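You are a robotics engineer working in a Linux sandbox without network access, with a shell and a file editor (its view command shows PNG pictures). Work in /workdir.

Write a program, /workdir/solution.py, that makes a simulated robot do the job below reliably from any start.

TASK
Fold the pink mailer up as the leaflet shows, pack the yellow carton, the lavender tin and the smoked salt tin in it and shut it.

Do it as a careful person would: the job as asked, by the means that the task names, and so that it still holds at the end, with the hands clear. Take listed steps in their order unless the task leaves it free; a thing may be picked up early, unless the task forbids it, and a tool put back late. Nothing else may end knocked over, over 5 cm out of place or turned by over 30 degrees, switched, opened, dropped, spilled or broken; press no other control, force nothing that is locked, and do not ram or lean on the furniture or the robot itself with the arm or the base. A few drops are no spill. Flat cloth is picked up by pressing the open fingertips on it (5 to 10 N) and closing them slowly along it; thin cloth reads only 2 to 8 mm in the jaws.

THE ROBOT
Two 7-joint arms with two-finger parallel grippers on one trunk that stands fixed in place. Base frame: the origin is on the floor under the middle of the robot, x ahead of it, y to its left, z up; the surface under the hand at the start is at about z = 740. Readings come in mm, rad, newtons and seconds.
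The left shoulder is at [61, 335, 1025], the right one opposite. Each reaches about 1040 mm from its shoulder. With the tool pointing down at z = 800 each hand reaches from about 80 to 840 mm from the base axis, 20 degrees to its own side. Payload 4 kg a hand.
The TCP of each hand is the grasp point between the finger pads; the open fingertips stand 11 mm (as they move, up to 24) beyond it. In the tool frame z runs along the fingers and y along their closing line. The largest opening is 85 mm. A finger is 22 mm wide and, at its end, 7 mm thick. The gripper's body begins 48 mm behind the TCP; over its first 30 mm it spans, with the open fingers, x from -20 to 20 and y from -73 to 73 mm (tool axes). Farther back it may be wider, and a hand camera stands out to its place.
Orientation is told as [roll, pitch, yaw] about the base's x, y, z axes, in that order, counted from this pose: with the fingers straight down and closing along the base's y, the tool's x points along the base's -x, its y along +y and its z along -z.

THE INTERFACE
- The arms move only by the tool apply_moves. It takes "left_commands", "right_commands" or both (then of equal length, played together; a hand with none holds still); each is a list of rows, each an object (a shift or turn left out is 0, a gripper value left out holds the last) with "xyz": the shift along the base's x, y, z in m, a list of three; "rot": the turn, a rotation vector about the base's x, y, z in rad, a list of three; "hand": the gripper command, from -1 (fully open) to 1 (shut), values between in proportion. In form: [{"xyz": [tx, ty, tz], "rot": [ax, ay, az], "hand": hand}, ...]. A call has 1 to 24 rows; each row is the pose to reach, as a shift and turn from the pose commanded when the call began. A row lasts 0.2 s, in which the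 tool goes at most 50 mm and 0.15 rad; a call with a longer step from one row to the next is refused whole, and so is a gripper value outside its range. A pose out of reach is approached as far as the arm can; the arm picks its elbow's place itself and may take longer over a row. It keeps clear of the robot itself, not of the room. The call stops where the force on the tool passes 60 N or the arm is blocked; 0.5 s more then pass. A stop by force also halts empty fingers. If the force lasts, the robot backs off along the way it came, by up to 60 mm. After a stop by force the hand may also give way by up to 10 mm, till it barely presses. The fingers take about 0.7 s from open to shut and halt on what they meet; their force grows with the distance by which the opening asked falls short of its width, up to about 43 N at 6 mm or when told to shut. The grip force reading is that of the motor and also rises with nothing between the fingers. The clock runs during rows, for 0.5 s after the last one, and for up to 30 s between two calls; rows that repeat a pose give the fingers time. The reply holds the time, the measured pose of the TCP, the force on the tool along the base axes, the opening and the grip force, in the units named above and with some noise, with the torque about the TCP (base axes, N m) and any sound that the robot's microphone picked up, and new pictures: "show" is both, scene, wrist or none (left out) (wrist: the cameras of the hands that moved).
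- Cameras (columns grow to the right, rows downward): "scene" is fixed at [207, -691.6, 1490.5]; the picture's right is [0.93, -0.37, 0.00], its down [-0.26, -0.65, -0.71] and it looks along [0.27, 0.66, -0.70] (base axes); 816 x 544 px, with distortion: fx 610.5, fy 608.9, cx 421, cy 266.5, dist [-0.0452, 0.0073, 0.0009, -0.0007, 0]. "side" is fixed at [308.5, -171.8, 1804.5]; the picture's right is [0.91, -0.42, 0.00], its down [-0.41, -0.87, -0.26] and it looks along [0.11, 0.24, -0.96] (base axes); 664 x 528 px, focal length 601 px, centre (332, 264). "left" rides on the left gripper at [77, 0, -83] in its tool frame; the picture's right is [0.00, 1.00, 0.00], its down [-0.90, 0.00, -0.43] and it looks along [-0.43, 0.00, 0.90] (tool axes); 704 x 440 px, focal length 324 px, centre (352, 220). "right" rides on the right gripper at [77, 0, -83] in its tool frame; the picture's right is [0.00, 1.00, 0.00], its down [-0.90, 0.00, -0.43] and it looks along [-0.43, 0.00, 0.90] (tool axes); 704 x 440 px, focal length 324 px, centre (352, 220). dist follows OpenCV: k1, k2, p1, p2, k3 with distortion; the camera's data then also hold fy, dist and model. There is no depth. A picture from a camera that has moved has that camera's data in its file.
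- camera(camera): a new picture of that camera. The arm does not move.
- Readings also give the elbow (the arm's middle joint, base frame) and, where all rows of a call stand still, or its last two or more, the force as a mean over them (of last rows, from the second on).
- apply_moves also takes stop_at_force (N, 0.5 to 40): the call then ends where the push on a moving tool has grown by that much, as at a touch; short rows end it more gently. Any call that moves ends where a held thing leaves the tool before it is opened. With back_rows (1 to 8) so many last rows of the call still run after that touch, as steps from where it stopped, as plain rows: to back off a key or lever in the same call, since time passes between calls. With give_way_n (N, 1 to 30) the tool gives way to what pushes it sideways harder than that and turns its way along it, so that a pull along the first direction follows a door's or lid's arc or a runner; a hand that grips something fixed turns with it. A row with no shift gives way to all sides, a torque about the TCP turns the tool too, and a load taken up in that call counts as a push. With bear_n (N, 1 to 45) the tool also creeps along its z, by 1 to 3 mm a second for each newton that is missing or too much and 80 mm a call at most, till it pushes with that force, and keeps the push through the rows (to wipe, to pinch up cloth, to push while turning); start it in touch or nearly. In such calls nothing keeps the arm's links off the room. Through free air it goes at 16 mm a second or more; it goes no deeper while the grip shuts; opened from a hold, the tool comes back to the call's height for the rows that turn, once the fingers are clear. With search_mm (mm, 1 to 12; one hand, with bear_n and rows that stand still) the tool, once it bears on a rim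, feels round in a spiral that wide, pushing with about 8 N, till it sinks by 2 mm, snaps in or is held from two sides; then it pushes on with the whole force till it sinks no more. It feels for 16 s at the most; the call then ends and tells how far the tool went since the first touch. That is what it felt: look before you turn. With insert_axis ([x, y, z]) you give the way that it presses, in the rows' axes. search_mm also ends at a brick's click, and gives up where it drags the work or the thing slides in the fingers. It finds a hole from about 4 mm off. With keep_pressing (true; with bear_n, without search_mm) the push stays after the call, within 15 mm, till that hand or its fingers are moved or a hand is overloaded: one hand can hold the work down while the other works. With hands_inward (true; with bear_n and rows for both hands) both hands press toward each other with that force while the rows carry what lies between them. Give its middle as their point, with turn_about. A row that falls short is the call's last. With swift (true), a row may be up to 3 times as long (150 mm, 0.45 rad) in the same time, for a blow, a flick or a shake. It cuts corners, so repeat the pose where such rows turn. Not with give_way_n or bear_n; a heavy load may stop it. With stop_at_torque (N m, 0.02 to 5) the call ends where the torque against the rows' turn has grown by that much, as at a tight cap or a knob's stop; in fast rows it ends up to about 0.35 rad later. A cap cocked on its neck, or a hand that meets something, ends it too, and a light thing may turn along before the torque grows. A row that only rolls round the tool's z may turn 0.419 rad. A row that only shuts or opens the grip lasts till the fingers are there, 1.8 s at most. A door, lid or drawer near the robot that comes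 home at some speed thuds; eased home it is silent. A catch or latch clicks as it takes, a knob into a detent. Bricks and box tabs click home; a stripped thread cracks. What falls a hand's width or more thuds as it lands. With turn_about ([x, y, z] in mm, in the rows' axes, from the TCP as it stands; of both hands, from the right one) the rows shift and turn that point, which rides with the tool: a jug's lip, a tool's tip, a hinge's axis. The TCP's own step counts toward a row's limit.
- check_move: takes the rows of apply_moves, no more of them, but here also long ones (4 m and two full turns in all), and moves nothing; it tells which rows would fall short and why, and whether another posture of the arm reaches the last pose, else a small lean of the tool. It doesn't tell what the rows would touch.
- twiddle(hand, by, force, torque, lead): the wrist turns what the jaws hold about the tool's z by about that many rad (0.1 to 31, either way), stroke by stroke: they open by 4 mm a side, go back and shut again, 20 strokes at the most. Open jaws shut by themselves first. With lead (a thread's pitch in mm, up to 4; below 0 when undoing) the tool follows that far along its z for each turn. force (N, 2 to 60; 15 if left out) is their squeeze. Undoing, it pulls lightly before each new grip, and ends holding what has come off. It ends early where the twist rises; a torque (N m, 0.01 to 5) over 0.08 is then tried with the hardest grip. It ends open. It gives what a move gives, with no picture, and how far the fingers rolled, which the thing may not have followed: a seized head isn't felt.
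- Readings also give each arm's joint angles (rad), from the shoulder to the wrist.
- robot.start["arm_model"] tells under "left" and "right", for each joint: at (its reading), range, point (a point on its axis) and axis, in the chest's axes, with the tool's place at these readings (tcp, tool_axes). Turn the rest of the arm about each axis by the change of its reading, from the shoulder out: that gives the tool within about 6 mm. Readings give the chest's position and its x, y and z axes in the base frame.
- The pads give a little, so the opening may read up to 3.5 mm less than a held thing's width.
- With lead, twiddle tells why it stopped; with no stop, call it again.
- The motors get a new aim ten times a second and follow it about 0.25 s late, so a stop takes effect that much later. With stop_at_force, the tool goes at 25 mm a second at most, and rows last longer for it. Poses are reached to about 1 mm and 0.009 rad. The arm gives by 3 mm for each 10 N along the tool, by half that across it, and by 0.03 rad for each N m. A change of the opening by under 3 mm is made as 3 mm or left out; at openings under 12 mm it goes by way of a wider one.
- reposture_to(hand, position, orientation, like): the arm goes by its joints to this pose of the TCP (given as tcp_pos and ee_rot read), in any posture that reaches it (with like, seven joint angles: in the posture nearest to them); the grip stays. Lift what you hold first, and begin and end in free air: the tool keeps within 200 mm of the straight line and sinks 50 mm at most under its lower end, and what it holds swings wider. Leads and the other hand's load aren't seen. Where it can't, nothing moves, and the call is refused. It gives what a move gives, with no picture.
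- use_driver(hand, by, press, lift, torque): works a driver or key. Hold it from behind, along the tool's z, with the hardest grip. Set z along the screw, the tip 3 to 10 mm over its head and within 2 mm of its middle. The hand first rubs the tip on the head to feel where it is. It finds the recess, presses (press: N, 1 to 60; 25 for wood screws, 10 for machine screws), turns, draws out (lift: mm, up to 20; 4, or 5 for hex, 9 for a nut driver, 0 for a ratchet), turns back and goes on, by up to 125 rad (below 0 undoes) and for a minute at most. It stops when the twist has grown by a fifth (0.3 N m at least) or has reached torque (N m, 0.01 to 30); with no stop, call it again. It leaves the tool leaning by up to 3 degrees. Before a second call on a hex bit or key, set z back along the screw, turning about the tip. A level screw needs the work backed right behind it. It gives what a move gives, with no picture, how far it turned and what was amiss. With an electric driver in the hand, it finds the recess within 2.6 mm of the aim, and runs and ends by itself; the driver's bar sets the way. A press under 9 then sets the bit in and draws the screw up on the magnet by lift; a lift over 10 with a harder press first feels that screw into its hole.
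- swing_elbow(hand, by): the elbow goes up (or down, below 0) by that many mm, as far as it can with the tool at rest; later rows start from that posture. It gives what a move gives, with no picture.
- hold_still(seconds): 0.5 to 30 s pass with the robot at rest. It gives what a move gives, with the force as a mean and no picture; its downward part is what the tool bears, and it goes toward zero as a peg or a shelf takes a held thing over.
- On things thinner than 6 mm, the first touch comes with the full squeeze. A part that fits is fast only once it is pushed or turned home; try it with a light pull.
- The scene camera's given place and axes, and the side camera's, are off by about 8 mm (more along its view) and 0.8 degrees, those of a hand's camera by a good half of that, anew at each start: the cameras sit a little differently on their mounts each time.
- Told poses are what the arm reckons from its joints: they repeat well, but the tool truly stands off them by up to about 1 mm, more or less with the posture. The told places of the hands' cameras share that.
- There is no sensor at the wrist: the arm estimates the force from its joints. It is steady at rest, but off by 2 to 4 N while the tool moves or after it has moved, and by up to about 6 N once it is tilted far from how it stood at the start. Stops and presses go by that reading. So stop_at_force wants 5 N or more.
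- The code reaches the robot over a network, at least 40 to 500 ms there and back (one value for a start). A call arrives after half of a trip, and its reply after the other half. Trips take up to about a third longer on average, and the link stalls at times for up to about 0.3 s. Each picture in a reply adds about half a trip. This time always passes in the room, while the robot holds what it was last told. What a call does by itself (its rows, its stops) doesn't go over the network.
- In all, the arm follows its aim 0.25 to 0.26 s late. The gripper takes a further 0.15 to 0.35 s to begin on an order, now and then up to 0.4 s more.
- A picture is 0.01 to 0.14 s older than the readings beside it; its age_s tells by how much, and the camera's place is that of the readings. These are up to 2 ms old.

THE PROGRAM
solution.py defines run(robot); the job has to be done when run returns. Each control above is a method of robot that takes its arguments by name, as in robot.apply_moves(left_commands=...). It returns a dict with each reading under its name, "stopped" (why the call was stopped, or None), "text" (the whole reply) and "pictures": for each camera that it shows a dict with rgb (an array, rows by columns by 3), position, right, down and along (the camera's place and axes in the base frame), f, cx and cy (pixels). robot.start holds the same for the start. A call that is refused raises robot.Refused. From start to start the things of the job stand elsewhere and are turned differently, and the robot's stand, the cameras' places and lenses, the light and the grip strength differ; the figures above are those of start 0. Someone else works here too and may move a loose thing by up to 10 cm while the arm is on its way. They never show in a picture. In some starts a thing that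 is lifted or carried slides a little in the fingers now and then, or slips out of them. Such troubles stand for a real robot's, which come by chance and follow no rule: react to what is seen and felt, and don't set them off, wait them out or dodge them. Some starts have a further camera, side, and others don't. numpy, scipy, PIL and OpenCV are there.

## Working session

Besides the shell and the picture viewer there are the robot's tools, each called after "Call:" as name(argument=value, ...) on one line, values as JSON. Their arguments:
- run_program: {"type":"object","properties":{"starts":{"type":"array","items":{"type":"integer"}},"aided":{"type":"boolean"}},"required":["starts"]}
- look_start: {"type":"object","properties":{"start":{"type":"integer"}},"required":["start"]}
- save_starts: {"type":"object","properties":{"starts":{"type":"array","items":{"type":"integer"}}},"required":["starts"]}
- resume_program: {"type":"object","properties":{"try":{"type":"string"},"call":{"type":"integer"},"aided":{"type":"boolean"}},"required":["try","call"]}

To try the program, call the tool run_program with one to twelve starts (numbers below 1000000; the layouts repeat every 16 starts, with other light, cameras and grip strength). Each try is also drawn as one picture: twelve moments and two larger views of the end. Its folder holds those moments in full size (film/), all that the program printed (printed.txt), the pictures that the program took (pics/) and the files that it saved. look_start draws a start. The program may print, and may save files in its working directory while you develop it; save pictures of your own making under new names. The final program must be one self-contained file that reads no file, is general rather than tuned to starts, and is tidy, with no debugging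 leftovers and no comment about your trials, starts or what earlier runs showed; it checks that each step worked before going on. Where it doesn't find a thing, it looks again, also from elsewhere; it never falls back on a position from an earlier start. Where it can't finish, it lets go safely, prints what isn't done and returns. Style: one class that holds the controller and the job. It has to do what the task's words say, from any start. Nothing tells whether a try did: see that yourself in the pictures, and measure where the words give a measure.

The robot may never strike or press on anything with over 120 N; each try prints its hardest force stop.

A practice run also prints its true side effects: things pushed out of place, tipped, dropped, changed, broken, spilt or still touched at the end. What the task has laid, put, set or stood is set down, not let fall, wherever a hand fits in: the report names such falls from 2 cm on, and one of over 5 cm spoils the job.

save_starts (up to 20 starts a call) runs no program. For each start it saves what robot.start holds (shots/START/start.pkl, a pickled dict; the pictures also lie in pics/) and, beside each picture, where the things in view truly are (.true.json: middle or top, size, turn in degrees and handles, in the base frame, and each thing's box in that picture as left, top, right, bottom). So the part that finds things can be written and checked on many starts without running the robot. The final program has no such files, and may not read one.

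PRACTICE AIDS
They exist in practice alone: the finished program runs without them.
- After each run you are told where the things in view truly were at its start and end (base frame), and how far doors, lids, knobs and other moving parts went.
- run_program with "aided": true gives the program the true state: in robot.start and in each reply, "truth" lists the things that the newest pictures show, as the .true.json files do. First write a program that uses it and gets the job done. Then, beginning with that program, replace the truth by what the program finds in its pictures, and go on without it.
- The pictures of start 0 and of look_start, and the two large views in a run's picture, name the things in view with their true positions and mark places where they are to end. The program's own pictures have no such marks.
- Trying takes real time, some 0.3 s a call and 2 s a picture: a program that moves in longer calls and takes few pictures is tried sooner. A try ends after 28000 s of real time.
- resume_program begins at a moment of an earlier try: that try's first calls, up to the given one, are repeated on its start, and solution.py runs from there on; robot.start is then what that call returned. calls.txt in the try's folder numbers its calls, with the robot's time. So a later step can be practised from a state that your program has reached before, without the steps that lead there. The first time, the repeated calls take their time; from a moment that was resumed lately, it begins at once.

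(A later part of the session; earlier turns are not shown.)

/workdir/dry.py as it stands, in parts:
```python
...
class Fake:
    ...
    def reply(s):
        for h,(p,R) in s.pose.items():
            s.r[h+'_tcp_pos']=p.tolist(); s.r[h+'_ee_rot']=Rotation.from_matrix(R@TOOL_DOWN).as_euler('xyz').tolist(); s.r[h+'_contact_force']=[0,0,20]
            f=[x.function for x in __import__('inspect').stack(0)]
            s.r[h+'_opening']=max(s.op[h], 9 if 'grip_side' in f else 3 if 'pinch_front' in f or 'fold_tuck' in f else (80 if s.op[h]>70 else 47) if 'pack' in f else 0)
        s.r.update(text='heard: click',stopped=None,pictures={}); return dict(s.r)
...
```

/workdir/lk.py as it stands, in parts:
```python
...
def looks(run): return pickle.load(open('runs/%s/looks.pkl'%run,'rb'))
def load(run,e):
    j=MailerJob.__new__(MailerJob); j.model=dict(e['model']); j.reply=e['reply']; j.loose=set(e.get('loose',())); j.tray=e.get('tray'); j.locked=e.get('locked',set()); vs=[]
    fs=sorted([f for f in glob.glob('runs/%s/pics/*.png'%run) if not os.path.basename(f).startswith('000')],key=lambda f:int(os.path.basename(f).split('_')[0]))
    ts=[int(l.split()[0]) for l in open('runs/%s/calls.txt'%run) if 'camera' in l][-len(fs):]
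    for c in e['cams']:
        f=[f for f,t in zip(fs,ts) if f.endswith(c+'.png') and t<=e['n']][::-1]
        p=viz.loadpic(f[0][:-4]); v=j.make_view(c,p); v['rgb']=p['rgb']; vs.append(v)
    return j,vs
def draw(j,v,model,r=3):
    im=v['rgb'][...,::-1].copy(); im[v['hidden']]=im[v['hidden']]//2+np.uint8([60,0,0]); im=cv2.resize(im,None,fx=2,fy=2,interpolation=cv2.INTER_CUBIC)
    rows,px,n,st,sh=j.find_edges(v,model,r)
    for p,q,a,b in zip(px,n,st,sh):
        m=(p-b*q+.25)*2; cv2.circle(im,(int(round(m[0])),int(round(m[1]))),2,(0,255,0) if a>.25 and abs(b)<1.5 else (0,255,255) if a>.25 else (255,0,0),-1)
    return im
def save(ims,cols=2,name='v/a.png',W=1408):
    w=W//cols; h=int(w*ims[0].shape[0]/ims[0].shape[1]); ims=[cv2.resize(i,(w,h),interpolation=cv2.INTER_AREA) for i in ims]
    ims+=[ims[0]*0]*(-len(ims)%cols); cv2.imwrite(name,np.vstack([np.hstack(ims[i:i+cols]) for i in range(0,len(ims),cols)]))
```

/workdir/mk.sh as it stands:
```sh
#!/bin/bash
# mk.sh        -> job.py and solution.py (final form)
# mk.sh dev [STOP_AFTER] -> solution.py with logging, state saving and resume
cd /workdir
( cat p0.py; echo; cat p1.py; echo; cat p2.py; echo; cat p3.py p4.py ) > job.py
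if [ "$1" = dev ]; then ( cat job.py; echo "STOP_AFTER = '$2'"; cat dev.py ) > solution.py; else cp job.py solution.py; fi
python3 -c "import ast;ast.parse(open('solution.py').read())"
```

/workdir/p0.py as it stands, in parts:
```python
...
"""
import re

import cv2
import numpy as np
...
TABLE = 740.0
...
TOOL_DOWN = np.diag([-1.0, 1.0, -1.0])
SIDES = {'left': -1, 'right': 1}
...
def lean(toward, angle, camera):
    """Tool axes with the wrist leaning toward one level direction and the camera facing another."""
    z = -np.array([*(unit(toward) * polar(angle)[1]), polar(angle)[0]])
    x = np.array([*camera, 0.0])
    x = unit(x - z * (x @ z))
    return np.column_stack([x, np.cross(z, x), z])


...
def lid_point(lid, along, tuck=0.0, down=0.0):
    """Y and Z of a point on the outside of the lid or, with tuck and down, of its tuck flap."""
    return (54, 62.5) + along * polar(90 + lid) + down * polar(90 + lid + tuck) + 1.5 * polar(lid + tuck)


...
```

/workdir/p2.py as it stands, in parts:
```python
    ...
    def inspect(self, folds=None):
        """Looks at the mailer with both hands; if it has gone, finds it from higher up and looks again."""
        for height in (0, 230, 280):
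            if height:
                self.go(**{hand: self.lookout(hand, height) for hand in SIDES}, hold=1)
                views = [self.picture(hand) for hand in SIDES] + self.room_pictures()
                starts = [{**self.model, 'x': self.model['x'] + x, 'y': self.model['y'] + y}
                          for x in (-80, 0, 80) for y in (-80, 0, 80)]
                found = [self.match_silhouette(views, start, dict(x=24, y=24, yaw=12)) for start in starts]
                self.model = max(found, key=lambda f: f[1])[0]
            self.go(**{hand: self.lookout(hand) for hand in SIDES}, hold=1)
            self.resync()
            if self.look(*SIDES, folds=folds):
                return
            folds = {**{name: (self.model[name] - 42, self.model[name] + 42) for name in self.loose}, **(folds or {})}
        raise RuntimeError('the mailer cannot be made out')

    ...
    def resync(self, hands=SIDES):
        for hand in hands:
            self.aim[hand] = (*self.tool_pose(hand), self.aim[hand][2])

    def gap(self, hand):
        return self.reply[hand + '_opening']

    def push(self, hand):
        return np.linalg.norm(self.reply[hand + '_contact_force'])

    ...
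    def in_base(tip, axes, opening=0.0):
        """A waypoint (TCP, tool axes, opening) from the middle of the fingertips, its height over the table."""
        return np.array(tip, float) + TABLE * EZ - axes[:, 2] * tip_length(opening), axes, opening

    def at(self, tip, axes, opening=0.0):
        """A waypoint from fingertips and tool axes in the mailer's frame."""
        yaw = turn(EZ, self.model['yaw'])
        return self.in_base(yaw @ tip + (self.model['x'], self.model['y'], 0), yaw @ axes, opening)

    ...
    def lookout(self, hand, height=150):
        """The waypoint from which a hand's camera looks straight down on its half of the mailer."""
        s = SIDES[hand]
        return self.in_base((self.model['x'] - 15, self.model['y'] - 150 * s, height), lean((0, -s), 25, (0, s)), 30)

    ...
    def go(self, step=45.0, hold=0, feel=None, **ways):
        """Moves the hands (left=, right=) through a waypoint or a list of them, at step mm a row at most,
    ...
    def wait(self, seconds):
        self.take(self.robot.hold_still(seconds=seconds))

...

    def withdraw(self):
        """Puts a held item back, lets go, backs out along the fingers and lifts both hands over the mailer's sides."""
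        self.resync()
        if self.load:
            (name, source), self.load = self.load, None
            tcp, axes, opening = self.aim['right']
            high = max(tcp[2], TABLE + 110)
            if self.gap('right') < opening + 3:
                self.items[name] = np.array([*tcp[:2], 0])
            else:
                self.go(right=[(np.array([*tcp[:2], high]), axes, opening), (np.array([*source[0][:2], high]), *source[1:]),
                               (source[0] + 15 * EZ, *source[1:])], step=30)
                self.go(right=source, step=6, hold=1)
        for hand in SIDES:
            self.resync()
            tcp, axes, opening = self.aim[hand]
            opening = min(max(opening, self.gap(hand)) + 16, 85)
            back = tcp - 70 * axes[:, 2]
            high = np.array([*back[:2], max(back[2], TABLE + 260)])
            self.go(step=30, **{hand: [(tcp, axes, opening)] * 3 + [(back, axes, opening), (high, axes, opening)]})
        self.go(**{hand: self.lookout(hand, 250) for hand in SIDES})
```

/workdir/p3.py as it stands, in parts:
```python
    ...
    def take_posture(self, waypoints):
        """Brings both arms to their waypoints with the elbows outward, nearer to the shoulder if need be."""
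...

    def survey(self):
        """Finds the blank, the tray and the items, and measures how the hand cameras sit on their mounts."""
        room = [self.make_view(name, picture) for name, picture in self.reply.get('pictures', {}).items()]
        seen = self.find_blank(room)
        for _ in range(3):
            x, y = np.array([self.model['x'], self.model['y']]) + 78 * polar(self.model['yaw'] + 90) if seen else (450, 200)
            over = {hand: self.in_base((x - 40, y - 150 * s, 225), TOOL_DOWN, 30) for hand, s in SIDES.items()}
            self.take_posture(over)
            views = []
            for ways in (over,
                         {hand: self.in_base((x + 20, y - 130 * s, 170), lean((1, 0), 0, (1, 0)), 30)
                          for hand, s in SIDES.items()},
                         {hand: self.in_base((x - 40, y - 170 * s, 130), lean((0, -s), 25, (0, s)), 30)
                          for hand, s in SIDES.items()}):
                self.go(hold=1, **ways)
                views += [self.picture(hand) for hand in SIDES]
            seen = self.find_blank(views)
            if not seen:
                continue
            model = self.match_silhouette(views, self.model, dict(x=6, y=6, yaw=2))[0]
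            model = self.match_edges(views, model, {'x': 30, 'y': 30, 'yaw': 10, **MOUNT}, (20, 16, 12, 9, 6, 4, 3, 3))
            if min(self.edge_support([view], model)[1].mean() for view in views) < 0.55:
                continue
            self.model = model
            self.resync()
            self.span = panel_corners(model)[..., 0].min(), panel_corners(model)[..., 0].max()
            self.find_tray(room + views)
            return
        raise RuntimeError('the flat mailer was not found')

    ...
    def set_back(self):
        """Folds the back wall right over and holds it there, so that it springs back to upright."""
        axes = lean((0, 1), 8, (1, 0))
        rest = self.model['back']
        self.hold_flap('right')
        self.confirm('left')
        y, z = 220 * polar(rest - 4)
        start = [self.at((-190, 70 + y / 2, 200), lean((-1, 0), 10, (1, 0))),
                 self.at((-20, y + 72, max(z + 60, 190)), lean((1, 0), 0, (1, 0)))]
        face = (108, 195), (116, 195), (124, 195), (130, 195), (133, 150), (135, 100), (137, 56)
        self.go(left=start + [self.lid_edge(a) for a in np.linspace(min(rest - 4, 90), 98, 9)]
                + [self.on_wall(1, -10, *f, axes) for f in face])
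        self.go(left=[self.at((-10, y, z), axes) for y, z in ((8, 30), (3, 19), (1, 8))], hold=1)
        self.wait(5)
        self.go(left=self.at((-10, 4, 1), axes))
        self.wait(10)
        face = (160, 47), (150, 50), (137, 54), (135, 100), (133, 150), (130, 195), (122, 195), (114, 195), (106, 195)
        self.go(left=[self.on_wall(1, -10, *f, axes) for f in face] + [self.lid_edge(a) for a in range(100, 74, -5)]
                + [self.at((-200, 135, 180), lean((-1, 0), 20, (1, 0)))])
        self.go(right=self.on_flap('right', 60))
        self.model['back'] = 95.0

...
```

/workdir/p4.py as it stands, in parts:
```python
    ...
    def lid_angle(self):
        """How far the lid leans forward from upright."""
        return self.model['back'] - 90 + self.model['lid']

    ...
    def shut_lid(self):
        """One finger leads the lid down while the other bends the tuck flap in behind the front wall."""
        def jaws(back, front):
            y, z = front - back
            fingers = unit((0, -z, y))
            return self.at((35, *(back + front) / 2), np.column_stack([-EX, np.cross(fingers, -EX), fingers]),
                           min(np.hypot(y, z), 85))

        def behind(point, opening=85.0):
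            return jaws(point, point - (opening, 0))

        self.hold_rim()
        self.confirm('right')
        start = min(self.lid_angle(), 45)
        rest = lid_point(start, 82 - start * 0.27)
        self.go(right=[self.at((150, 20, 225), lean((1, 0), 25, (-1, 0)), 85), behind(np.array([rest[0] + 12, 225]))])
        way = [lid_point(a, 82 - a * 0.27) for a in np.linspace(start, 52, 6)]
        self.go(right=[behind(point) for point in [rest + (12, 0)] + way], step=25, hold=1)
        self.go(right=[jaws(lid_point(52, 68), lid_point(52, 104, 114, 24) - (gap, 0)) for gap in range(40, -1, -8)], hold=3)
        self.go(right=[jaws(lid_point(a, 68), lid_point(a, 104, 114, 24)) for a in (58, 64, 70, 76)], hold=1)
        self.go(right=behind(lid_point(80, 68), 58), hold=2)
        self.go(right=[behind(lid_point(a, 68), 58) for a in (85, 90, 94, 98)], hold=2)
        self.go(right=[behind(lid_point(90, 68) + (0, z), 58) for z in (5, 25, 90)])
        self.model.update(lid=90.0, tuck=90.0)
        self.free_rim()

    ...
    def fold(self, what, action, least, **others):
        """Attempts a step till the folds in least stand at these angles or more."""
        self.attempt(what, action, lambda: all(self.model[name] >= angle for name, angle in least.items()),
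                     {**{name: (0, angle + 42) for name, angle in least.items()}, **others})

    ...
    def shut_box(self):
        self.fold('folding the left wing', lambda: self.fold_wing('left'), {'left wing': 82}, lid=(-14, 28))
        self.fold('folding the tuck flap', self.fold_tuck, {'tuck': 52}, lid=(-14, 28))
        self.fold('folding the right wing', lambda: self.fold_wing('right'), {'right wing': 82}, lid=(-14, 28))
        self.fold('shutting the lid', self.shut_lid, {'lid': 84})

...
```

```bash
cd /workdir
python3 - <<'E'
import re
def sub(f,a,b):
    s=open(f).read(); assert s.count(a)==1,(f,a,s.count(a)); open(f,'w').write(s.replace(a,b))
sub('p0.py','import re\n','import re\nfrom contextlib import suppress\n')
sub('p2.py','''            self.go(**{hand: self.lookout(hand) for hand in SIDES}, hold=1)
            self.resync()
''','''            self.go(**{hand: self.lookout(hand) for hand in SIDES}, hold=1)
            self.keep_posture()
            self.resync()
''')
sub('p2.py','''        for hand in SIDES:
            self.resync()
            tcp, axes, opening = self.aim[hand]
            opening = min(max(opening, self.gap(hand)) + 16, 85)
            back = tcp - 70 * axes[:, 2]
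            high = np.array([*back[:2], max(back[2], TABLE + 260)])
            self.go(step=30, **{hand: [(tcp, axes, opening)] * 3 + [(back, axes, opening), (high, axes, opening)]})
        self.go(**{hand: self.lookout(hand, 250) for hand in SIDES})
''','''        for hand in SIDES:
            for backing in (70, 0):
                self.resync()
                tcp, axes, opening = self.aim[hand]
                opening = min(max(opening, self.gap(hand)) + 16, 85)
                back = tcp - backing * axes[:, 2]
                high = np.array([*back[:2], max(back[2], TABLE + 260)])
                with suppress(RuntimeError):
                    self.go(step=30, **{hand: [(point, axes, opening) for point in (tcp, tcp, tcp, back, high)]})
                    break
        with suppress(RuntimeError):
            self.go(**{hand: self.lookout(hand, 250) for hand in SIDES})
''')
sub('p3.py','''    def survey(self):''','''    def keep_posture(self):
        """Sets an arm right, high over the table, whose wrist has flipped or whose elbow has swung inward."""
        for hand, s in SIDES.items():
            angles = self.reply[hand + '_joint angles']
            if angles[2] > 0.2 or angles[5] < 0:
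                high = self.in_base((400, self.model['y'] - 280 * s, 330), TOOL_DOWN, 30)
                self.go(**{hand: [self.lookout(hand, 250), high]})
                self.take_posture({hand: high})
                self.go(hold=1, **{hand: [self.lookout(hand, 250), self.lookout(hand)]})

    def survey(self):''')
sub('p3.py','''        self.go(left=[self.at((-10, y, z), axes) for y, z in ((8, 30), (3, 19), (1, 8))], hold=1)
        self.wait(5)
        self.go(left=self.at((-10, 4, 1), axes))
        self.wait(10)
''','''        self.go(left=self.at((-10, 8, 30), axes))
        self.bear_down('left', [self.at((-10, y, z), axes) for y, z in ((3, 19), (2, 14), (1, 9.5), (2, 5), (4, 1))])
        self.wait(10)
''')
sub('p2.py','''    def withdraw(self):''','''    def bear_down(self, hand, way):
        """Presses on through waypoints, giving the creases time to yield wherever the push grows high."""
        for waypoint in way:
            for _ in range(4):
                if self.push(hand) > 42:
                    self.wait(2)
            self.go(hold=1, **{hand: waypoint})

    def withdraw(self):''')
s=open('p4.py').read()
a=s.index("        start = min(self.lid_angle(), 45)"); b=s.index("        self.go(right=behind(lid_point(80, 68), 58), hold=2)")
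s=s[:a]+'''        rest = lid_point(self.lid_angle(), 88) + (12, 0)
        self.go(right=[self.at((150, 20, 225), lean((1, 0), 25, (-1, 0)), 85), behind(np.array([rest[0], 225]))])
        if self.lid_angle() < 66:
            # The lid goes down till the front finger can pass over the end of the tuck flap, onto its face.
            lowest = np.clip(125 - self.model['tuck'], 58, 70)
            way = [lid_point(a, 88) for a in np.linspace(self.lid_angle(), lowest, 6)]
            self.go(right=[behind(point) for point in [rest] + way], step=25, hold=1)
            self.go(right=behind(way[-1], 37), step=4, hold=2)
            way = [jaws(lid_point(a, 68), lid_point(a, 104, 114, 24)) for a in (52, 58, 64, 70, 76)]
            self.go(right=way[0], step=6, hold=1)
            if self.gap('right') > 46:
                raise RuntimeError('the tuck flap has caught on a finger')
            self.go(right=way[1:], hold=1)
'''+s[b:]
s=s.replace("self.fold('shutting the lid', self.shut_lid, {'lid': 84})","self.fold('shutting the lid', self.shut_lid, {'lid': 84}, tuck=(42, 98))")
open('p4.py','w').write(s)
E
./mk.sh dev && python3 dry.py 15 all 2>&1 | grep -E "lid|back wall set|==|time|Not|Error" | head -30
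```

```text
== start 15 span [308. 720.] tray [ 478. -225.    7.] W [(418, 230), (425, 230), (425, 230), (425, 230)]
   time 517
   back wall slide_to:755 r link~rfe -0; r link~front -1; r tip~front -1; r finger~front -1; r finger~rfe 1
   back wall set_back:901 l link~tuck 3; l tip~tuck -1; l finger~tuck -1
   back wall set_back:909 r tip~ri 2
   right wall slide_to:755 l link~front -1; l tip~front -1; l finger~front -1
   left wall slide_to:755 r tip~rfe -1; r finger~rfe -1; r tip~ro -1; r finger~ro -1; r link~rt 2; r finger~rt -1; r tip~ri -1; r finger~ri -0
   left wing fold_wing:1185 l tip~lw -1; l finger~lw -1; l link~lw -0; l link~lid 3; l tip~lid 3; l finger~lid 3
   tuck flap fold_tuck:1208 r tip~lid -0; r finger~lid -0; r link~rw -0; r tip~rw 1; r finger~rw -0
   right wing fold_wing:1185 r tip~rw -1; r finger~rw -1; r link~rw -0; r link~lid 3; r tip~lid 3; r finger~lid 3
   lid hold_rim:813 l tip~lfe 0; l tip~lbe -0; l tip~lo -1; l tip~lt -1; l tip~li 0
   lid shut_lid:1235 r tip~lid -1; r finger~lid -1; r finger~tuck -1; r link~tuck -1
   lid shut_lid:1236 r link~tuck -1
   lid shut_lid:1238 r link~tuck -1
   lid shut_lid:1241 r link~tuck -1; r tip~front 1
   lid shut_lid:1242 r tip~front 1
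   lid shut_lid:1244 r link~tuck -1
   lid free_rim:816 l tip~lo 1; l tip~lt -0; l tip~li 3
```

Call:
run_program(starts=[16,17,19,41], aided=true)

```text
start 16: the program ran to its end; ended at 619 s after 257 calls; force stops 0; side effects: none; picture: runs/047_start16/film.png
truly, at the start (base frame, mm): pink mailer middle [374.0, 139.0, 741.0], turned -60.0 degrees; yellow carton middle [477.0, -216.0, 755.0], turned 172.0 degrees; pink mailer inside top [377.0, 141.0, 743.0], turned -60.0 degrees; lavender tin middle [455.0, -375.0, 756.0], turned 172.0 degrees; smoked salt tin middle [466.0, -296.0, 756.0], turned 172.0 degrees; pink mailer right lid wing middle [569.0, 136.0, 741.0], turned to 0.0 degrees (shut 90.0, open 0.0); pink mailer right back ear middle [500.0, 86.0, 741.0], turned to 0.0 degrees (shut 90.0, open 0.0); pink mailer lid middle [519.0, 222.0, 741.0], turned to -0.0 degrees (shut 90.0, open 0.0); pink mailer back wall middle [447.0, 181.0, 741.0], turned to -0.0 degrees (shut 90.0, open 0.0); pink mailer right outer wall middle [432.0, 36.0, 741.0], turned to -0.0 degrees (shut 90.0, open 0.0); pink mailer right wall top middle [449.0, 6.0, 741.0], turned to 0.0 degrees (shut 90.0, open 0.0); pink mailer tuck flap middle [588.0, 261.0, 741.0], turned to -0.0 degrees (shut 90.0, open 0.0); orange prep tray middle [467.0, -294.0, 745.0], turned 172.0 degrees; pink mailer right inner wall middle [465.0, -23.0, 741.0], turned to 0.0 degrees (shut 90.0, open 0.0); pink mailer left lid wing middle [471.0, 309.0, 741.0], turned to 0.0 degrees (shut 90.0, open 0.0); pink mailer left back ear middle [393.0, 275.0, 741.0], turned to 0.0 degrees (shut 90.0, open 0.0)
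truly, at the end (base frame, mm): pink mailer middle [423.0, 229.0, 741.0], turned -90.0 degrees; yellow carton middle [399.0, 227.0, 754.0], turned -90.0 degrees; pink mailer inside top [427.0, 229.0, 743.0], turned -90.0 degrees; lavender tin middle [445.0, 273.0, 755.0], turned 152.0 degrees; smoked salt tin middle [446.0, 209.0, 755.0], turned 172.0 degrees; pink mailer right wall top middle [423.0, 144.0, 803.0], turned to 86.3 degrees (shut 90.0, open 0.0); pink mailer left wall top middle [423.0, 314.0, 802.0], turned to 92.7 degrees (shut 90.0, open 0.0); pink mailer left outer wall middle [423.0, 317.0, 772.0], turned to 89.6 degrees (shut 90.0, open 0.0); pink mailer right outer wall middle [423.0, 140.0, 772.0], turned to 89.6 degrees (shut 90.0, open 0.0); pink mailer left lid wing middle [424.0, 306.0, 778.0], turned to 90.4 degrees (shut 90.0, open 0.0); pink mailer right lid wing middle [424.0, 152.0, 778.0], turned to 90.1 degrees (shut 90.0, open 0.0); pink mailer left front ear middle [393.0, 314.0, 771.0], turned to 89.5 degrees (shut 90.0, open 0.0); pink mailer right front ear middle [392.0, 144.0, 771.0], turned to 89.5 degrees (shut 90.0, open 0.0); pink mailer right inner wall middle [423.0, 147.0, 773.0], turned to 93.0 degrees (shut 90.0, open 0.0); pink mailer left inner wall middle [423.0, 310.0, 772.0], turned to 86.6 degrees (shut 90.0, open 0.0); pink mailer left back ear middle [453.0, 314.0, 770.0], turned to 89.5 degrees (shut 90.0, open 0.0)
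truly, parts that move: pink mailer right lid wing turns from 90 (shut) to 0 (open) degrees: 0 at the start, -0.5 to 166.5 on the way, 90.1 at the end; pink mailer right back ear turns from 90 (shut) to 0 (open) degrees: 0 at the start, -78.8 to 172 on the way, 89.5 at the end; pink mailer lid turns from 90 (shut) to 0 (open) degrees: -0 at the start, -2.1 to 91.3 on the way, 91.3 at the end; pink mailer back wall turns from 90 (shut) to 0 (open) degrees: -0 at the start, -0.1 to 163.7 on the way, 91.2 at the end; pink mailer right outer wall turns from 90 (shut) to 0 (open) degrees: -0 at the start, -0 to 90.4 on the way, 89.6 at the end; pink mailer right wall top turns from 90 (shut) to 0 (open) degrees: 0 at the start, -0.6 to 98.4 on the way, 86.3 at the end; pink mailer tuck flap turns from 90 (shut) to 0 (open) degrees: -0 at the start, -0 to 123.9 on the way, 88.3 at the end; pink mailer right inner wall turns from 90 (shut) to 0 (open) degrees: 0 at the start, 0 to 109.1 on the way, 93 at the end
survey 22s x=374 y=139 yaw=-60 tray [ 468. -292.  170.]
11-23 53s front wall x1 sup 0.86 front=66(66)
23-41 97s back wall x1 sup 0.91 front=53(53) back=40(41)
41-59 142s back wall x1 sup 0.86 front=43(44) back=102(101) lbe=-46(-45) rbe=-45(-45)
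59-71 176s front wall x1 sup 0.93 front=93(93) lfe=-31(-31) rfe=-32(-31)
71-86 217s right ears x1 sup 0.89 front=84(84) back=84(84) rfe=86(87) rbe=97(96)
86-101 257s left ears x1 sup 0.92 lfe=88(88) lbe=89(88)
101-126 314s right wall x1 sup 0.90 ro=89(90) rt=90(86) ri=90(93)
126-150 373s left wall x1 sup 0.94 lo=90(90) lt=90(93) li=90(86)
150-167 405s yellow carton x1 sup 0.91
167-186 443s lavender tin x1 sup 0.91
186-194 461s second tin x1 sup 0.91
194-211 493s smoked salt tin x1 sup 0.92
211-221 520s left wing x1 sup 0.91 lw=91(90)
221-230 547s tuck flap x1 sup 0.93 tuck=65(65)
230-241 579s right wing x1 sup 0.90 rw=91(90)
241-257 617s lid x1 sup 0.98 lid=88(91) tuck=80(88)
The mailer is folded, packed and shut.

start 17: the program ran to its end; ended at 562 s after 283 calls; force stops 1, the hardest at 60 N; side effects: none; picture: runs/047_start17/film.png
truly, at the start (base frame, mm): pink mailer middle [446.0, 102.0, 741.0], turned -86.0 degrees; yellow carton middle [746.0, -187.0, 755.0], turned 111.0 degrees; pink mailer inside top [450.0, 102.0, 743.0], turned -86.0 degrees; lavender tin middle [596.0, -244.0, 756.0], turned 111.0 degrees; smoked salt tin middle [671.0, -215.0, 756.0], turned 111.0 degrees; pink mailer back wall middle [531.0, 108.0, 741.0], turned to -0.0 degrees (shut 90.0, open 0.0); pink mailer left back ear middle [521.0, 216.0, 741.0], turned to 0.0 degrees (shut 90.0, open 0.0); pink mailer lid middle [613.0, 114.0, 741.0], turned to -0.0 degrees (shut 90.0, open 0.0); pink mailer left lid wing middle [606.0, 214.0, 741.0], turned to 0.0 degrees (shut 90.0, open 0.0); pink mailer right inner wall middle [460.0, -84.0, 741.0], turned to 0.0 degrees (shut 90.0, open 0.0); pink mailer left outer wall middle [437.0, 220.0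, 741.0], turned to -0.0 degrees (shut 90.0, open 0.0); pink mailer right back ear middle [537.0, 0.0, 741.0], turned to 0.0 degrees (shut 90.0, open 0.0); pink mailer right lid wing middle [621.0, 15.0, 741.0], turned to 0.0 degrees (shut 90.0, open 0.0); pink mailer left wall top middle [435.0, 254.0, 741.0], turned to 0.0 degrees (shut 90.0, open 0.0); pink mailer right wall top middle [458.0, -51.0, 741.0], turned to 0.0 degrees (shut 90.0, open 0.0); orange prep tray middle [673.0, -215.0, 745.0], turned 111.0 degrees
truly, at the end (base frame, mm): pink mailer middle [425.0, 231.0, 741.0], turned -89.0 degrees; yellow carton middle [403.0, 230.0, 754.0], turned -89.0 degrees; pink mailer inside top [429.0, 231.0, 743.0], turned -89.0 degrees; lavender tin middle [446.0, 276.0, 755.0], turned 116.0 degrees; smoked salt tin middle [448.0, 211.0, 755.0], turned 112.0 degrees; pink mailer left wall top middle [424.0, 316.0, 802.0], turned to 92.9 degrees (shut 90.0, open 0.0); pink mailer right wall top middle [426.0, 146.0, 803.0], turned to 87.5 degrees (shut 90.0, open 0.0); pink mailer left outer wall middle [424.0, 320.0, 772.0], turned to 89.6 degrees (shut 90.0, open 0.0); pink mailer left lid wing middle [425.0, 308.0, 778.0], turned to 89.0 degrees (shut 90.0, open 0.0); pink mailer right outer wall middle [426.0, 143.0, 772.0], turned to 89.5 degrees (shut 90.0, open 0.0); pink mailer right lid wing middle [427.0, 154.0, 778.0], turned to 89.0 degrees (shut 90.0, open 0.0); pink mailer left front ear middle [393.0, 316.0, 771.0], turned to 89.5 degrees (shut 90.0, open 0.0); pink mailer left inner wall middle [424.0, 312.0, 772.0], turned to 86.4 degrees (shut 90.0, open 0.0); pink mailer right front ear middle [395.0, 146.0, 771.0], turned to 89.5 degrees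 (shut 90.0, open 0.0); pink mailer right inner wall middle [426.0, 150.0, 773.0], turned to 91.8 degrees (shut 90.0, open 0.0); pink mailer left back ear middle [453.0, 317.0, 770.0], turned to 89.5 degrees (shut 90.0, open 0.0)
truly, parts that move: pink mailer back wall turns from 90 (shut) to 0 (open) degrees: -0 at the start, -0.1 to 163.6 on the way, 91.2 at the end; pink mailer left back ear turns from 90 (shut) to 0 (open) degrees: 0 at the start, -78.8 to 157.1 on the way, 89.5 at the end; pink mailer lid turns from 90 (shut) to 0 (open) degrees: -0 at the start, -2.8 to 91.3 on the way, 91.3 at the end; pink mailer left lid wing turns from 90 (shut) to 0 (open) degrees: 0 at the start, 0 to 164.4 on the way, 89 at the end; pink mailer right inner wall turns from 90 (shut) to 0 (open) degrees: 0 at the start, 0 to 108.7 on the way, 91.8 at the end; pink mailer left outer wall turns from 90 (shut) to 0 (open) degrees: -0 at the start, -0 to 90.4 on the way, 89.6 at the end; pink mailer right back ear turns from 90 (shut) to 0 (open) degrees: 0 at the start, -78.8 to 168.2 on the way, 89.5 at the end; pink mailer right lid wing turns from 90 (shut) to 0 (open) degrees: 0 at the start, -0.2 to 162.9 on the way, 89 at the end
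survey 15s x=447 y=101 yaw=-86 tray [ 676. -216.  110.]
11-23 43s front wall x1 sup 0.90 front=63(64)
23-41 81s back wall x1 sup 0.92 front=53(53) back=40(41)
setting the back wall: stopped in row 3 (right hand): the force on the tool passed its limit at 60 N (the readings are from after the stop); the commanded pose is now the measured one
41-67 132s back wall x2 sup 0.87 front=44(44) back=102(101) lbe=-46(-45) rbe=-45(-45)
67-79 160s front wall x1 sup 0.94 front=94(94) lfe=-35(-35) rfe=-35(-35)
79-94 195s right ears x1 sup 0.91 front=85(86) back=84(83) rfe=86(86) rbe=93(92)
94-109 230s left ears x1 sup 0.91 lfe=89(88) lbe=86(86)
109-134 275s right wall x1 sup 0.92 ro=89(90) rt=90(90) ri=90(90)
134-177 359s left wall x2 sup 0.93 lo=89(90) lt=90(93) li=90(86)
177-195 386s yellow carton x1 sup 0.92
195-212 414s lavender tin x1 sup 0.92
212-220 429s second tin x1 sup 0.92
220-237 456s smoked salt tin x1 sup 0.91
237-247 478s left wing x1 sup 0.93 lw=88(87)
247-256 500s tuck flap x1 sup 0.93 tuck=65(65)
256-267 528s right wing x1 sup 0.92 rw=87(87)
267-283 561s lid x1 sup 0.97 lid=88(91) tuck=84(88)
The mailer is folded, packed and shut.

start 19: the program ran to its end; ended at 490 s after 260 calls; force stops 0; side effects: none; picture: runs/047_start19/film.png
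truly, at the start (base frame, mm): pink mailer middle [416.0, 162.0, 741.0], turned -83.0 degrees; yellow carton middle [493.0, -189.0, 755.0], turned 102.0 degrees; pink mailer inside top [420.0, 163.0, 743.0], turned -83.0 degrees; lavender tin middle [336.0, -221.0, 756.0], turned 102.0 degrees; smoked salt tin middle [415.0, -205.0, 756.0], turned 102.0 degrees; orange prep tray middle [417.0, -205.0, 745.0], turned 102.0 degrees; napkin middle [626.0, -484.0, 757.0], its own corners [[604.0, -485.0, 740.0], [558.0, -557.0, 741.0], [653.0, -486.0, 741.0], [661.0, -360.0, 743.0]], 23% lying open; pink mailer back wall middle [500.0, 173.0, 741.0], turned to -0.0 degrees (shut 90.0, open 0.0); pink mailer front wall middle [333.0, 152.0, 741.0], turned to 0.0 degrees (shut 90.0, open 0.0); pink mailer left outer wall middle [402.0, 280.0, 741.0], turned to -0.0 degrees (shut 90.0, open 0.0); pink mailer left back ear middle [485.0, 280.0, 741.0], turned to 0.0 degrees (shut 90.0, open 0.0); pink mailer right outer wall middle [431.0, 44.0, 741.0], turned to -0.0 degrees (shut 90.0, open 0.0); pink mailer left front ear middle [320.0, 260.0, 741.0], turned to -0.0 degrees (shut 90.0, open 0.0); pink mailer right back ear middle [512.0, 65.0, 741.0], turned to 0.0 degrees (shut 90.0, open 0.0); pink mailer left wall top middle [397.0, 314.0, 741.0], turned to 0.0 degrees (shut 90.0, open 0.0); pink mailer right inner wall middle [440.0, -23.0, 741.0], turned to 0.0 degrees (shut 90.0, open 0.0)
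truly, at the end (base frame, mm): pink mailer middle [426.0, 233.0, 741.0], turned -90.0 degrees; yellow carton middle [402.0, 234.0, 754.0], turned 90.0 degrees; pink mailer inside top [430.0, 233.0, 743.0], turned -90.0 degrees; lavender tin middle [450.0, 279.0, 755.0], turned 141.0 degrees; smoked salt tin middle [448.0, 215.0, 755.0], turned 111.0 degrees; pink mailer right wall top middle [425.0, 148.0, 803.0], turned to 88.3 degrees (shut 90.0, open 0.0); pink mailer left wall top middle [426.0, 318.0, 802.0], turned to 93.4 degrees (shut 90.0, open 0.0); pink mailer right outer wall middle [425.0, 144.0, 772.0], turned to 89.5 degrees (shut 90.0, open 0.0); pink mailer right lid wing middle [426.0, 155.0, 778.0], turned to 89.0 degrees (shut 90.0, open 0.0); pink mailer left outer wall middle [426.0, 321.0, 772.0], turned to 89.6 degrees (shut 90.0, open 0.0); pink mailer left lid wing middle [427.0, 310.0, 778.0], turned to 89.0 degrees (shut 90.0, open 0.0); pink mailer right front ear middle [394.0, 148.0, 771.0], turned to 89.5 degrees (shut 90.0, open 0.0); pink mailer right inner wall middle [425.0, 151.0, 773.0], turned to 91.0 degrees (shut 90.0, open 0.0); pink mailer left front ear middle [396.0, 318.0, 771.0], turned to 89.5 degrees (shut 90.0, open 0.0); pink mailer left inner wall middle [426.0, 314.0, 772.0], turned to 85.9 degrees (shut 90.0, open 0.0); pink mailer right back ear middle [455.0, 148.0, 770.0], turned to 89.5 degrees (shut 90.0, open 0.0)
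truly, parts that move: pink mailer back wall turns from 90 (shut) to 0 (open) degrees: -0 at the start, -0.1 to 163.7 on the way, 91.2 at the end; pink mailer front wall turns from 90 (shut) to 0 (open) degrees: 0 at the start, 0 to 158.7 on the way, 89.2 at the end; pink mailer left outer wall turns from 90 (shut) to 0 (open) degrees: -0 at the start, -0.1 to 90.4 on the way, 89.6 at the end; pink mailer left back ear turns from 90 (shut) to 0 (open) degrees: 0 at the start, -78.8 to 156.5 on the way, 89.5 at the end; pink mailer right outer wall turns from 90 (shut) to 0 (open) degrees: -0 at the start, -0 to 90.4 on the way, 89.5 at the end; pink mailer left front ear turns from 90 (shut) to 0 (open) degrees: -0 at the start, -64.8 to 158.5 on the way, 89.5 at the end; pink mailer right back ear turns from 90 (shut) to 0 (open) degrees: 0 at the start, -78.8 to 172 on the way, 89.5 at the end; pink mailer left wall top turns from 90 (shut) to 0 (open) degrees: 0 at the start, -0.6 to 99.1 on the way, 93.4 at the end
survey 16s x=416 y=162 yaw=-83 tray [ 416. -204.  100.]
11-23 43s front wall x1 sup 0.90 front=63(63)
23-41 78s back wall x1 sup 0.91 front=54(54) back=39(40)
41-59 114s back wall x1 sup 0.87 front=44(45) back=102(101) lbe=-8(-45) rbe=-45(-45)
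59-71 140s front wall x1 sup 0.93 front=93(93) lfe=-31(-32) lbe=-18(-45) rfe=-32(-32)
71-86 176s right ears x1 sup 0.82 front=84(85) back=82(82) lbe=-18(-45) rfe=87(86) rbe=95(94)
86-101 208s left ears x1 sup 0.93 lfe=87(86) lbe=86(85)
101-127 254s right wall x1 sup 0.91 ro=89(90) rt=90(90) ri=90(90)
127-151 301s left wall x1 sup 0.95 lo=89(90) lt=90(94) li=90(86)
151-168 324s yellow carton x1 sup 0.92
168-189 350s lavender tin x1 sup 0.92
189-197 364s second tin x1 sup 0.92
197-214 387s smoked salt tin x1 sup 0.93
214-224 408s left wing x1 sup 0.93 lw=88(88)
224-233 431s tuck flap x1 sup 0.93 tuck=63(64)
233-244 458s right wing x1 sup 0.94 rw=88(87)
244-260 490s lid x1 sup 0.97 lid=88(91) tuck=84(88)
The mailer is folded, packed and shut.

start 41: the program ran to its end; ended at 143 s after 83 calls; force stops 0; side effects: none; picture: runs/047_start41/film.png
truly, at the start (base frame, mm): pink mailer middle [312.0, 215.0, 741.0], turned -99.0 degrees; yellow carton middle [390.0, -310.0, 755.0], turned 2.0 degrees; pink mailer inside top [316.0, 214.0, 743.0], turned -99.0 degrees; lavender tin middle [384.0, -150.0, 756.0], turned 2.0 degrees; smoked salt tin middle [387.0, -230.0, 756.0], turned 2.0 degrees; pink mailer lid middle [477.0, 190.0, 741.0], turned to -0.0 degrees (shut 90.0, open 0.0); pink mailer tuck flap middle [556.0, 177.0, 741.0], turned to -0.0 degrees (shut 90.0, open 0.0); orange prep tray middle [387.0, -232.0, 745.0], turned 2.0 degrees; pink mailer right lid wing middle [463.0, 91.0, 741.0], turned to 0.0 degrees (shut 90.0, open 0.0); pink mailer left lid wing middle [493.0, 288.0, 741.0], turned to 0.0 degrees (shut 90.0, open 0.0); pink mailer back wall middle [396.0, 202.0, 741.0], turned to -0.0 degrees (shut 90.0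, open 0.0); mailer leaflet middle [749.0, 141.0, 873.0], turned -94.0 degrees; pink mailer right back ear middle [378.0, 95.0, 741.0], turned to 0.0 degrees (shut 90.0, open 0.0); pink mailer left back ear middle [411.0, 310.0, 741.0], turned to 0.0 degrees (shut 90.0, open 0.0); napkin middle [576.0, -434.0, 757.0], its own corners [[554.0, -435.0, 740.0], [508.0, -507.0, 741.0], [603.0, -436.0, 741.0], [611.0, -310.0, 743.0]], 23% lying open; pink mailer right outer wall middle [294.0, 97.0, 741.0], turned to -0.0 degrees (shut 90.0, open 0.0)
truly, at the end (base frame, mm): pink mailer middle [304.0, 227.0, 742.0], turned -87.0 degrees; yellow carton middle [390.0, -310.0, 755.0], turned 2.0 degrees; pink mailer inside top [308.0, 227.0, 743.0], turned -87.0 degrees; lavender tin middle [384.0, -150.0, 756.0], turned 2.0 degrees; smoked salt tin middle [387.0, -230.0, 756.0], turned 2.0 degrees; pink mailer right front ear middle [242.0, 115.0, 768.0], turned to 0.0 degrees (shut 90.0, open 0.0); pink mailer left front ear middle [232.0, 332.0, 768.0], turned to 0.0 degrees (shut 90.0, open 0.0); pink mailer left wall top middle [297.0, 379.0, 742.0], turned to 0.0 degrees (shut 90.0, open 0.0); pink mailer right wall top middle [311.0, 74.0, 742.0], turned to -0.4 degrees (shut 90.0, open 0.0); pink mailer left inner wall middle [296.0, 412.0, 742.0], turned to 0.0 degrees (shut 90.0, open 0.0); pink mailer right inner wall middle [312.0, 41.0, 742.0], turned to 0.4 degrees (shut 90.0, open 0.0); pink mailer left outer wall middle [299.0, 345.0, 742.0], turned to 0.1 degrees (shut 90.0, open 0.0); pink mailer right outer wall middle [309.0, 108.0, 742.0], turned to -0.0 degrees (shut 90.0, open 0.0); pink mailer left back ear middle [382.0, 339.0, 742.0], turned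 to 0.1 degrees (shut 90.0, open 0.0); pink mailer front wall middle [237.0, 224.0, 769.0], turned to 64.2 degrees (shut 90.0, open 0.0); pink mailer right back ear middle [392.0, 122.0, 742.0], turned to 0.2 degrees (shut 90.0, open 0.0)
truly, parts that move: pink mailer lid turns from 90 (shut) to 0 (open) degrees: -0 at the start, -0 to -0 on the way, -0 at the end; pink mailer tuck flap turns from 90 (shut) to 0 (open) degrees: -0 at the start, -0 to -0 on the way, -0 at the end; pink mailer right lid wing turns from 90 (shut) to 0 (open) degrees: 0 at the start, 0 to 0.2 on the way, 0.2 at the end; pink mailer left lid wing turns from 90 (shut) to 0 (open) degrees: 0 at the start, 0 to 0 on the way, -0 at the end; pink mailer back wall turns from 90 (shut) to 0 (open) degrees: -0 at the start, -0 to 0.1 on the way, 0 at the end; pink mailer right back ear turns from 90 (shut) to 0 (open) degrees: 0 at the start, 0 to 0.2 on the way, 0.2 at the end; pink mailer left back ear turns from 90 (shut) to 0 (open) degrees: 0 at the start, 0 to 0.1 on the way, 0.1 at the end; pink mailer right outer wall turns from 90 (shut) to 0 (open) degrees: -0 at the start, -0.3 to 0.2 on the way, -0 at the end
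survey 17s x=313 y=215 yaw=-99 tray [ 388. -232.    0.]
11-23 44s front wall x1 sup 0.87 front=64(64)
raising the back wall: the mailer is not where it was
raising the back wall: the mailer is not where it was
raising the back wall: the mailer is not where it was
23-53 93s back wall x3 sup 0.51 back=37(-0)
setting the back wall: the mailer is not where it was
setting the back wall: the mailer is not where it was
setting the back wall: the mailer is not where it was
53-80 136s back wall x3 sup 0.85 back=0(-0) lbe=-21(0)
Not done: folding the mailer, packing it, shutting it (setting the back wall did not work).
```

```bash
cd /workdir && sed -n '1,/===== setting the back/p' runs/047_start41/log.txt | cut -c1-190 | sed -n '14,60p'
```

```text
[19 39s]   go L [-15.6  35.    3.8] F[-5.   4.9 47.1] o0.0 R [ 45.1 -86.7  47.6] F[-0.9  0.3  0.8] o0.0
[20 40s]   go L [-17.   34.1 112.3] F[-1.9  0.2 -1.3] o0.0 R [  44.9 -103.8  130. ] F[-0.7 -0.  -1.2] o0.0
[21 44s]   go L [-145.9  -37.4  150. ] F[-0.1  1.   0.5] o30.8 R [150.4   8.1 149.5] F[-1.4  0.8 -0.6] o29.7
[23 44s] LOOK lr sup 0.87 cpu 0.3 x=313 y=214 yaw=-97 front=64
[23 44s] ===== raising the back wall
[24 47s]   go L [-147.5  -33.9  149.9] F[-0.2 -0.4  0.7] o30.8 R [ 53.3 -68.5  81.6] F[ 0.3 -0.4  0.2] o50.4
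[25 49s]   go L [-147.5  -33.9  149.9] F[-0.1 -0.1  1.4] o30.8 R [ 31.7 -53.6  30.2] F[-1.1  3.1  1.6] o2.8
[26 51s]   go L [-149.8  -14.9  150.2] F[-2.2  1.1  0.8] o30.8 R [ 31.3 -53.9  30. ] F[0.7 0.4 5. ] o2.8
[27 51s] LOOK l sup 0.02 cpu 0.0 x=290 y=230 yaw=-90 front=90
[28 54s]   go L [-180.7  -14.7  241. ] F[-1.9  0.2 -1.1] o46.7 R [ 31.1 -54.4  30. ] F[-0.2 -0.5  6.5] o2.8
[29 58s]   go L [-180.6  -14.5  240.7] F[-2.5  0.4  0. ] o46.7 R [ 58.4 -53.9 235. ] F[-0.5  0.8  0.5] o18.9
[30 60s]   go L [-150.   -15.7  249.6] F[-1.3 -0.3  1.4] o29.7 R [151.5 -14.6 247.5] F[-0.1  1.3  2.4] o29.9
[31 61s]   go L [-150.1  -15.3  149.4] F[-2.3 -0.7  0.5] o29.7 R [151.  -15.2 146.7] F[-1.1  1.   2.3] o29.9
[33 61s] LOOK lr sup 0.84 cpu 0.3 x=305 y=226 yaw=-87 front=64
[34 64s]   go L [-155.2  -22.8  149.4] F[-2.3 -0.3 -0.3] o29.7 R [ 53.5 -67.6  81.6] F[-1.5 -0.7  0.6] o49.9
[35 66s]   go L [-155.2  -22.7  149.5] F[-2.1  0.2 -0.4] o29.7 R [ 31.8 -51.8  30.3] F[-0.   2.   2.5] o2.8
[36 68s]   go L [-149.8  -15.4  149.5] F[-1.6  0.   0. ] o29.7 R [ 32.3 -52.9  30.1] F[0.4 1.4 5.7] o2.8
[37 68s] LOOK l sup 0.03 cpu 0.0 x=290 y=233(230) yaw=-90 front=90
[38 70s]   go L [-180.3  -15.2  241.2] F[-1.5  0.3  0.6] o46.5 R [ 32.  -53.4  30.1] F[0.9 0.8 5.7] o2.8
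[39 74s]   go L [-180.   -15.1  241. ] F[-1.5 -0.3  0.8] o46.5 R [ 58.4 -54.2 234.5] F[-0.9  1.3  0. ] o18.9
[40 75s]   go L [-149.6  -14.4  249.1] F[-4.1  0.5 -0.3] o30.4 R [149.8 -15.8 247.4] F[1.2 1.3 0.4] o30.4
[41 77s]   go L [-149.2  -14.7  149.8] F[-1.6  0.4  2.5] o30.4 R [149.9 -15.1 147.4] F[-0.5  1.1  0.7] o30.4
[43 77s] LOOK lr sup 0.85 cpu 0.3 x=306 y=228 yaw=-87 front=64
[44 79s]   go L [-152.8  -22.3  149.9] F[-2.   0.   0.1] o30.4 R [ 53.  -68.9  79.6] F[-1.6  1.5  1.2] o50.4
[45 81s]   go L [-152.9  -22.2  149.9] F[-2.3  0.1 -0.2] o30.4 R [ 32.1 -53.9  28. ] F[0.5 0.7 6.1] o2.8
[46 83s]   go L [-150.8  -14.5  150.1] F[-0.9 -0.2 -0.2] o30.4 R [ 32.1 -53.9  28.1] F[1.2 1.7 5.6] o2.8
[47 83s] LOOK l sup 0.02 cpu 0.0 x=290 y=233(230) yaw=-90 front=90
[48 86s]   go L [-181.1  -14.6  240.9] F[-2.4 -0.4 -0.1] o46.5 R [ 31.9 -54.7  28.2] F[-0.8  1.2  5.2] o2.8
[49 90s]   go L [-181.   -14.6  240.8] F[-2.3 -0.7 -0.3] o46.5 R [ 58.2 -54.6 236.3] F[-0.1  1.9  0.4] o18.9
[50 92s]   go L [-150.2  -15.5  249.6] F[-3.7  0.   2.1] o29.9 R [150.2 -14.8 248.1] F[-0.7  1.8  1. ] o30.4
[51 93s]   go L [-150.4  -15.6  149.6] F[-1.2 -0.6 -0.3] o29.9 R [150.  -14.3 148.1] F[0.4 0.3 1.1] o30.4
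[53 93s] LOOK lr sup 0.51 cpu 0.4 x=302(304) y=227 yaw=-87 front=66 back=37(-0)
[53 93s] ===== setting the back wall
```

View /workdir/runs/047_start41/film.png

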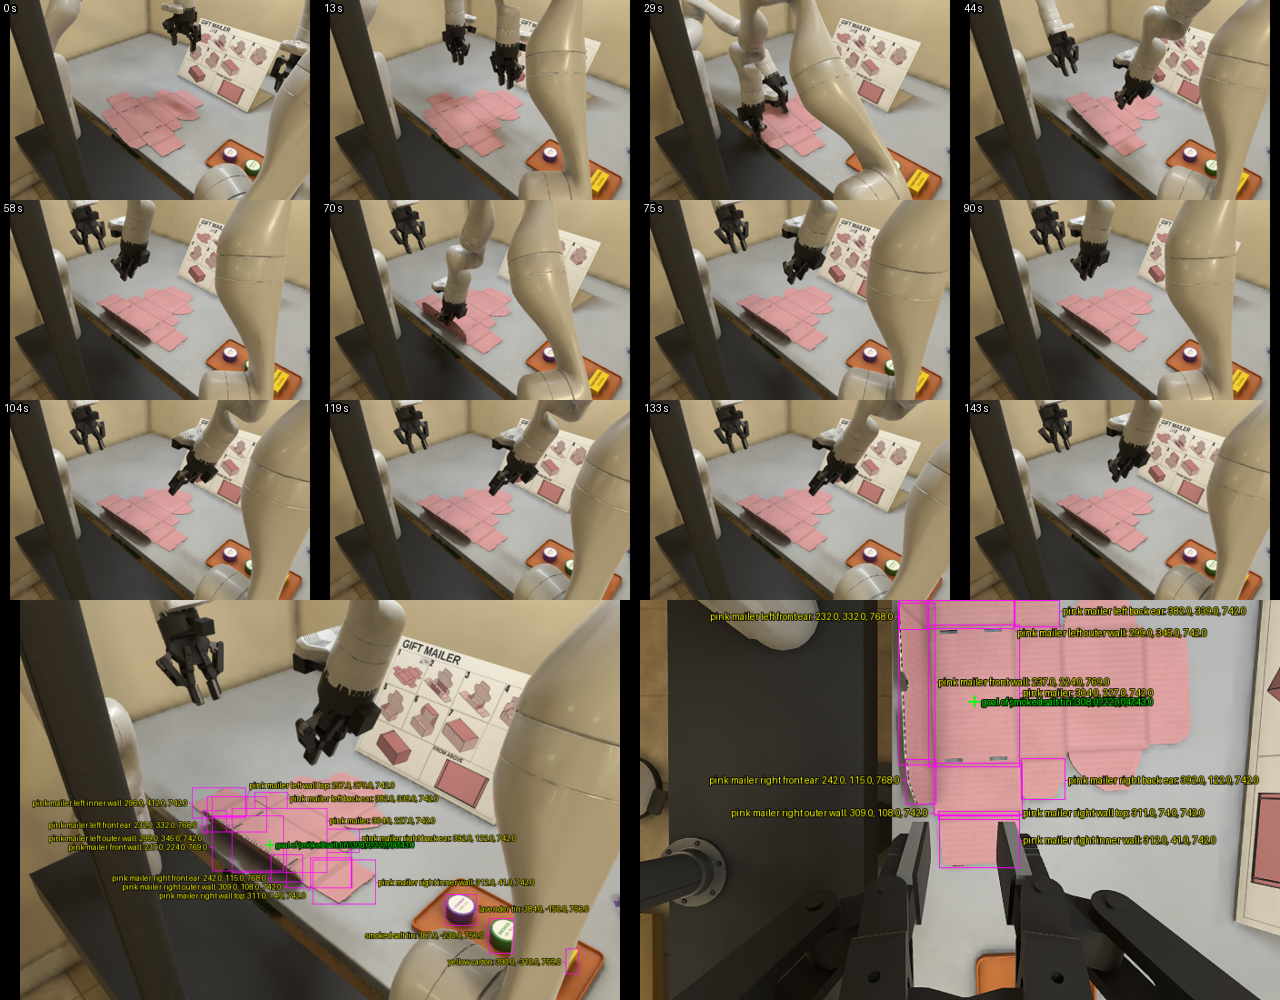

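```bash
cd /workdir && python3 - <<'E'
from lk import *
L=looks('047_start41'); ims=[]
for e in L:
    if e['n'] in (27,53) : 
        j,vs=load('047_start41',e); print(e['n'],e['reply']['left_elbow'],e['reply']['right_elbow'],e['reply']['left_tcp_pos'])
        ims+=[draw(j,v,e['fit']) for v in vs]
L=looks('047_start19')
for e in L:
    if e['n']==59:
        j,vs=load('047_start19',e); ims+=[draw(j,v,e['fit']) for v in vs[:1]]
save(ims)
E
```

```text
27 [6.8, 649.0, 1293.9] [229.9, -105.9, 1337.2] [275.1, 389.1, 910.8]
53 [8.0, 642.0, 1303.1] [178.9, -250.9, 1419.8] [274.5, 389.7, 910.3]
```

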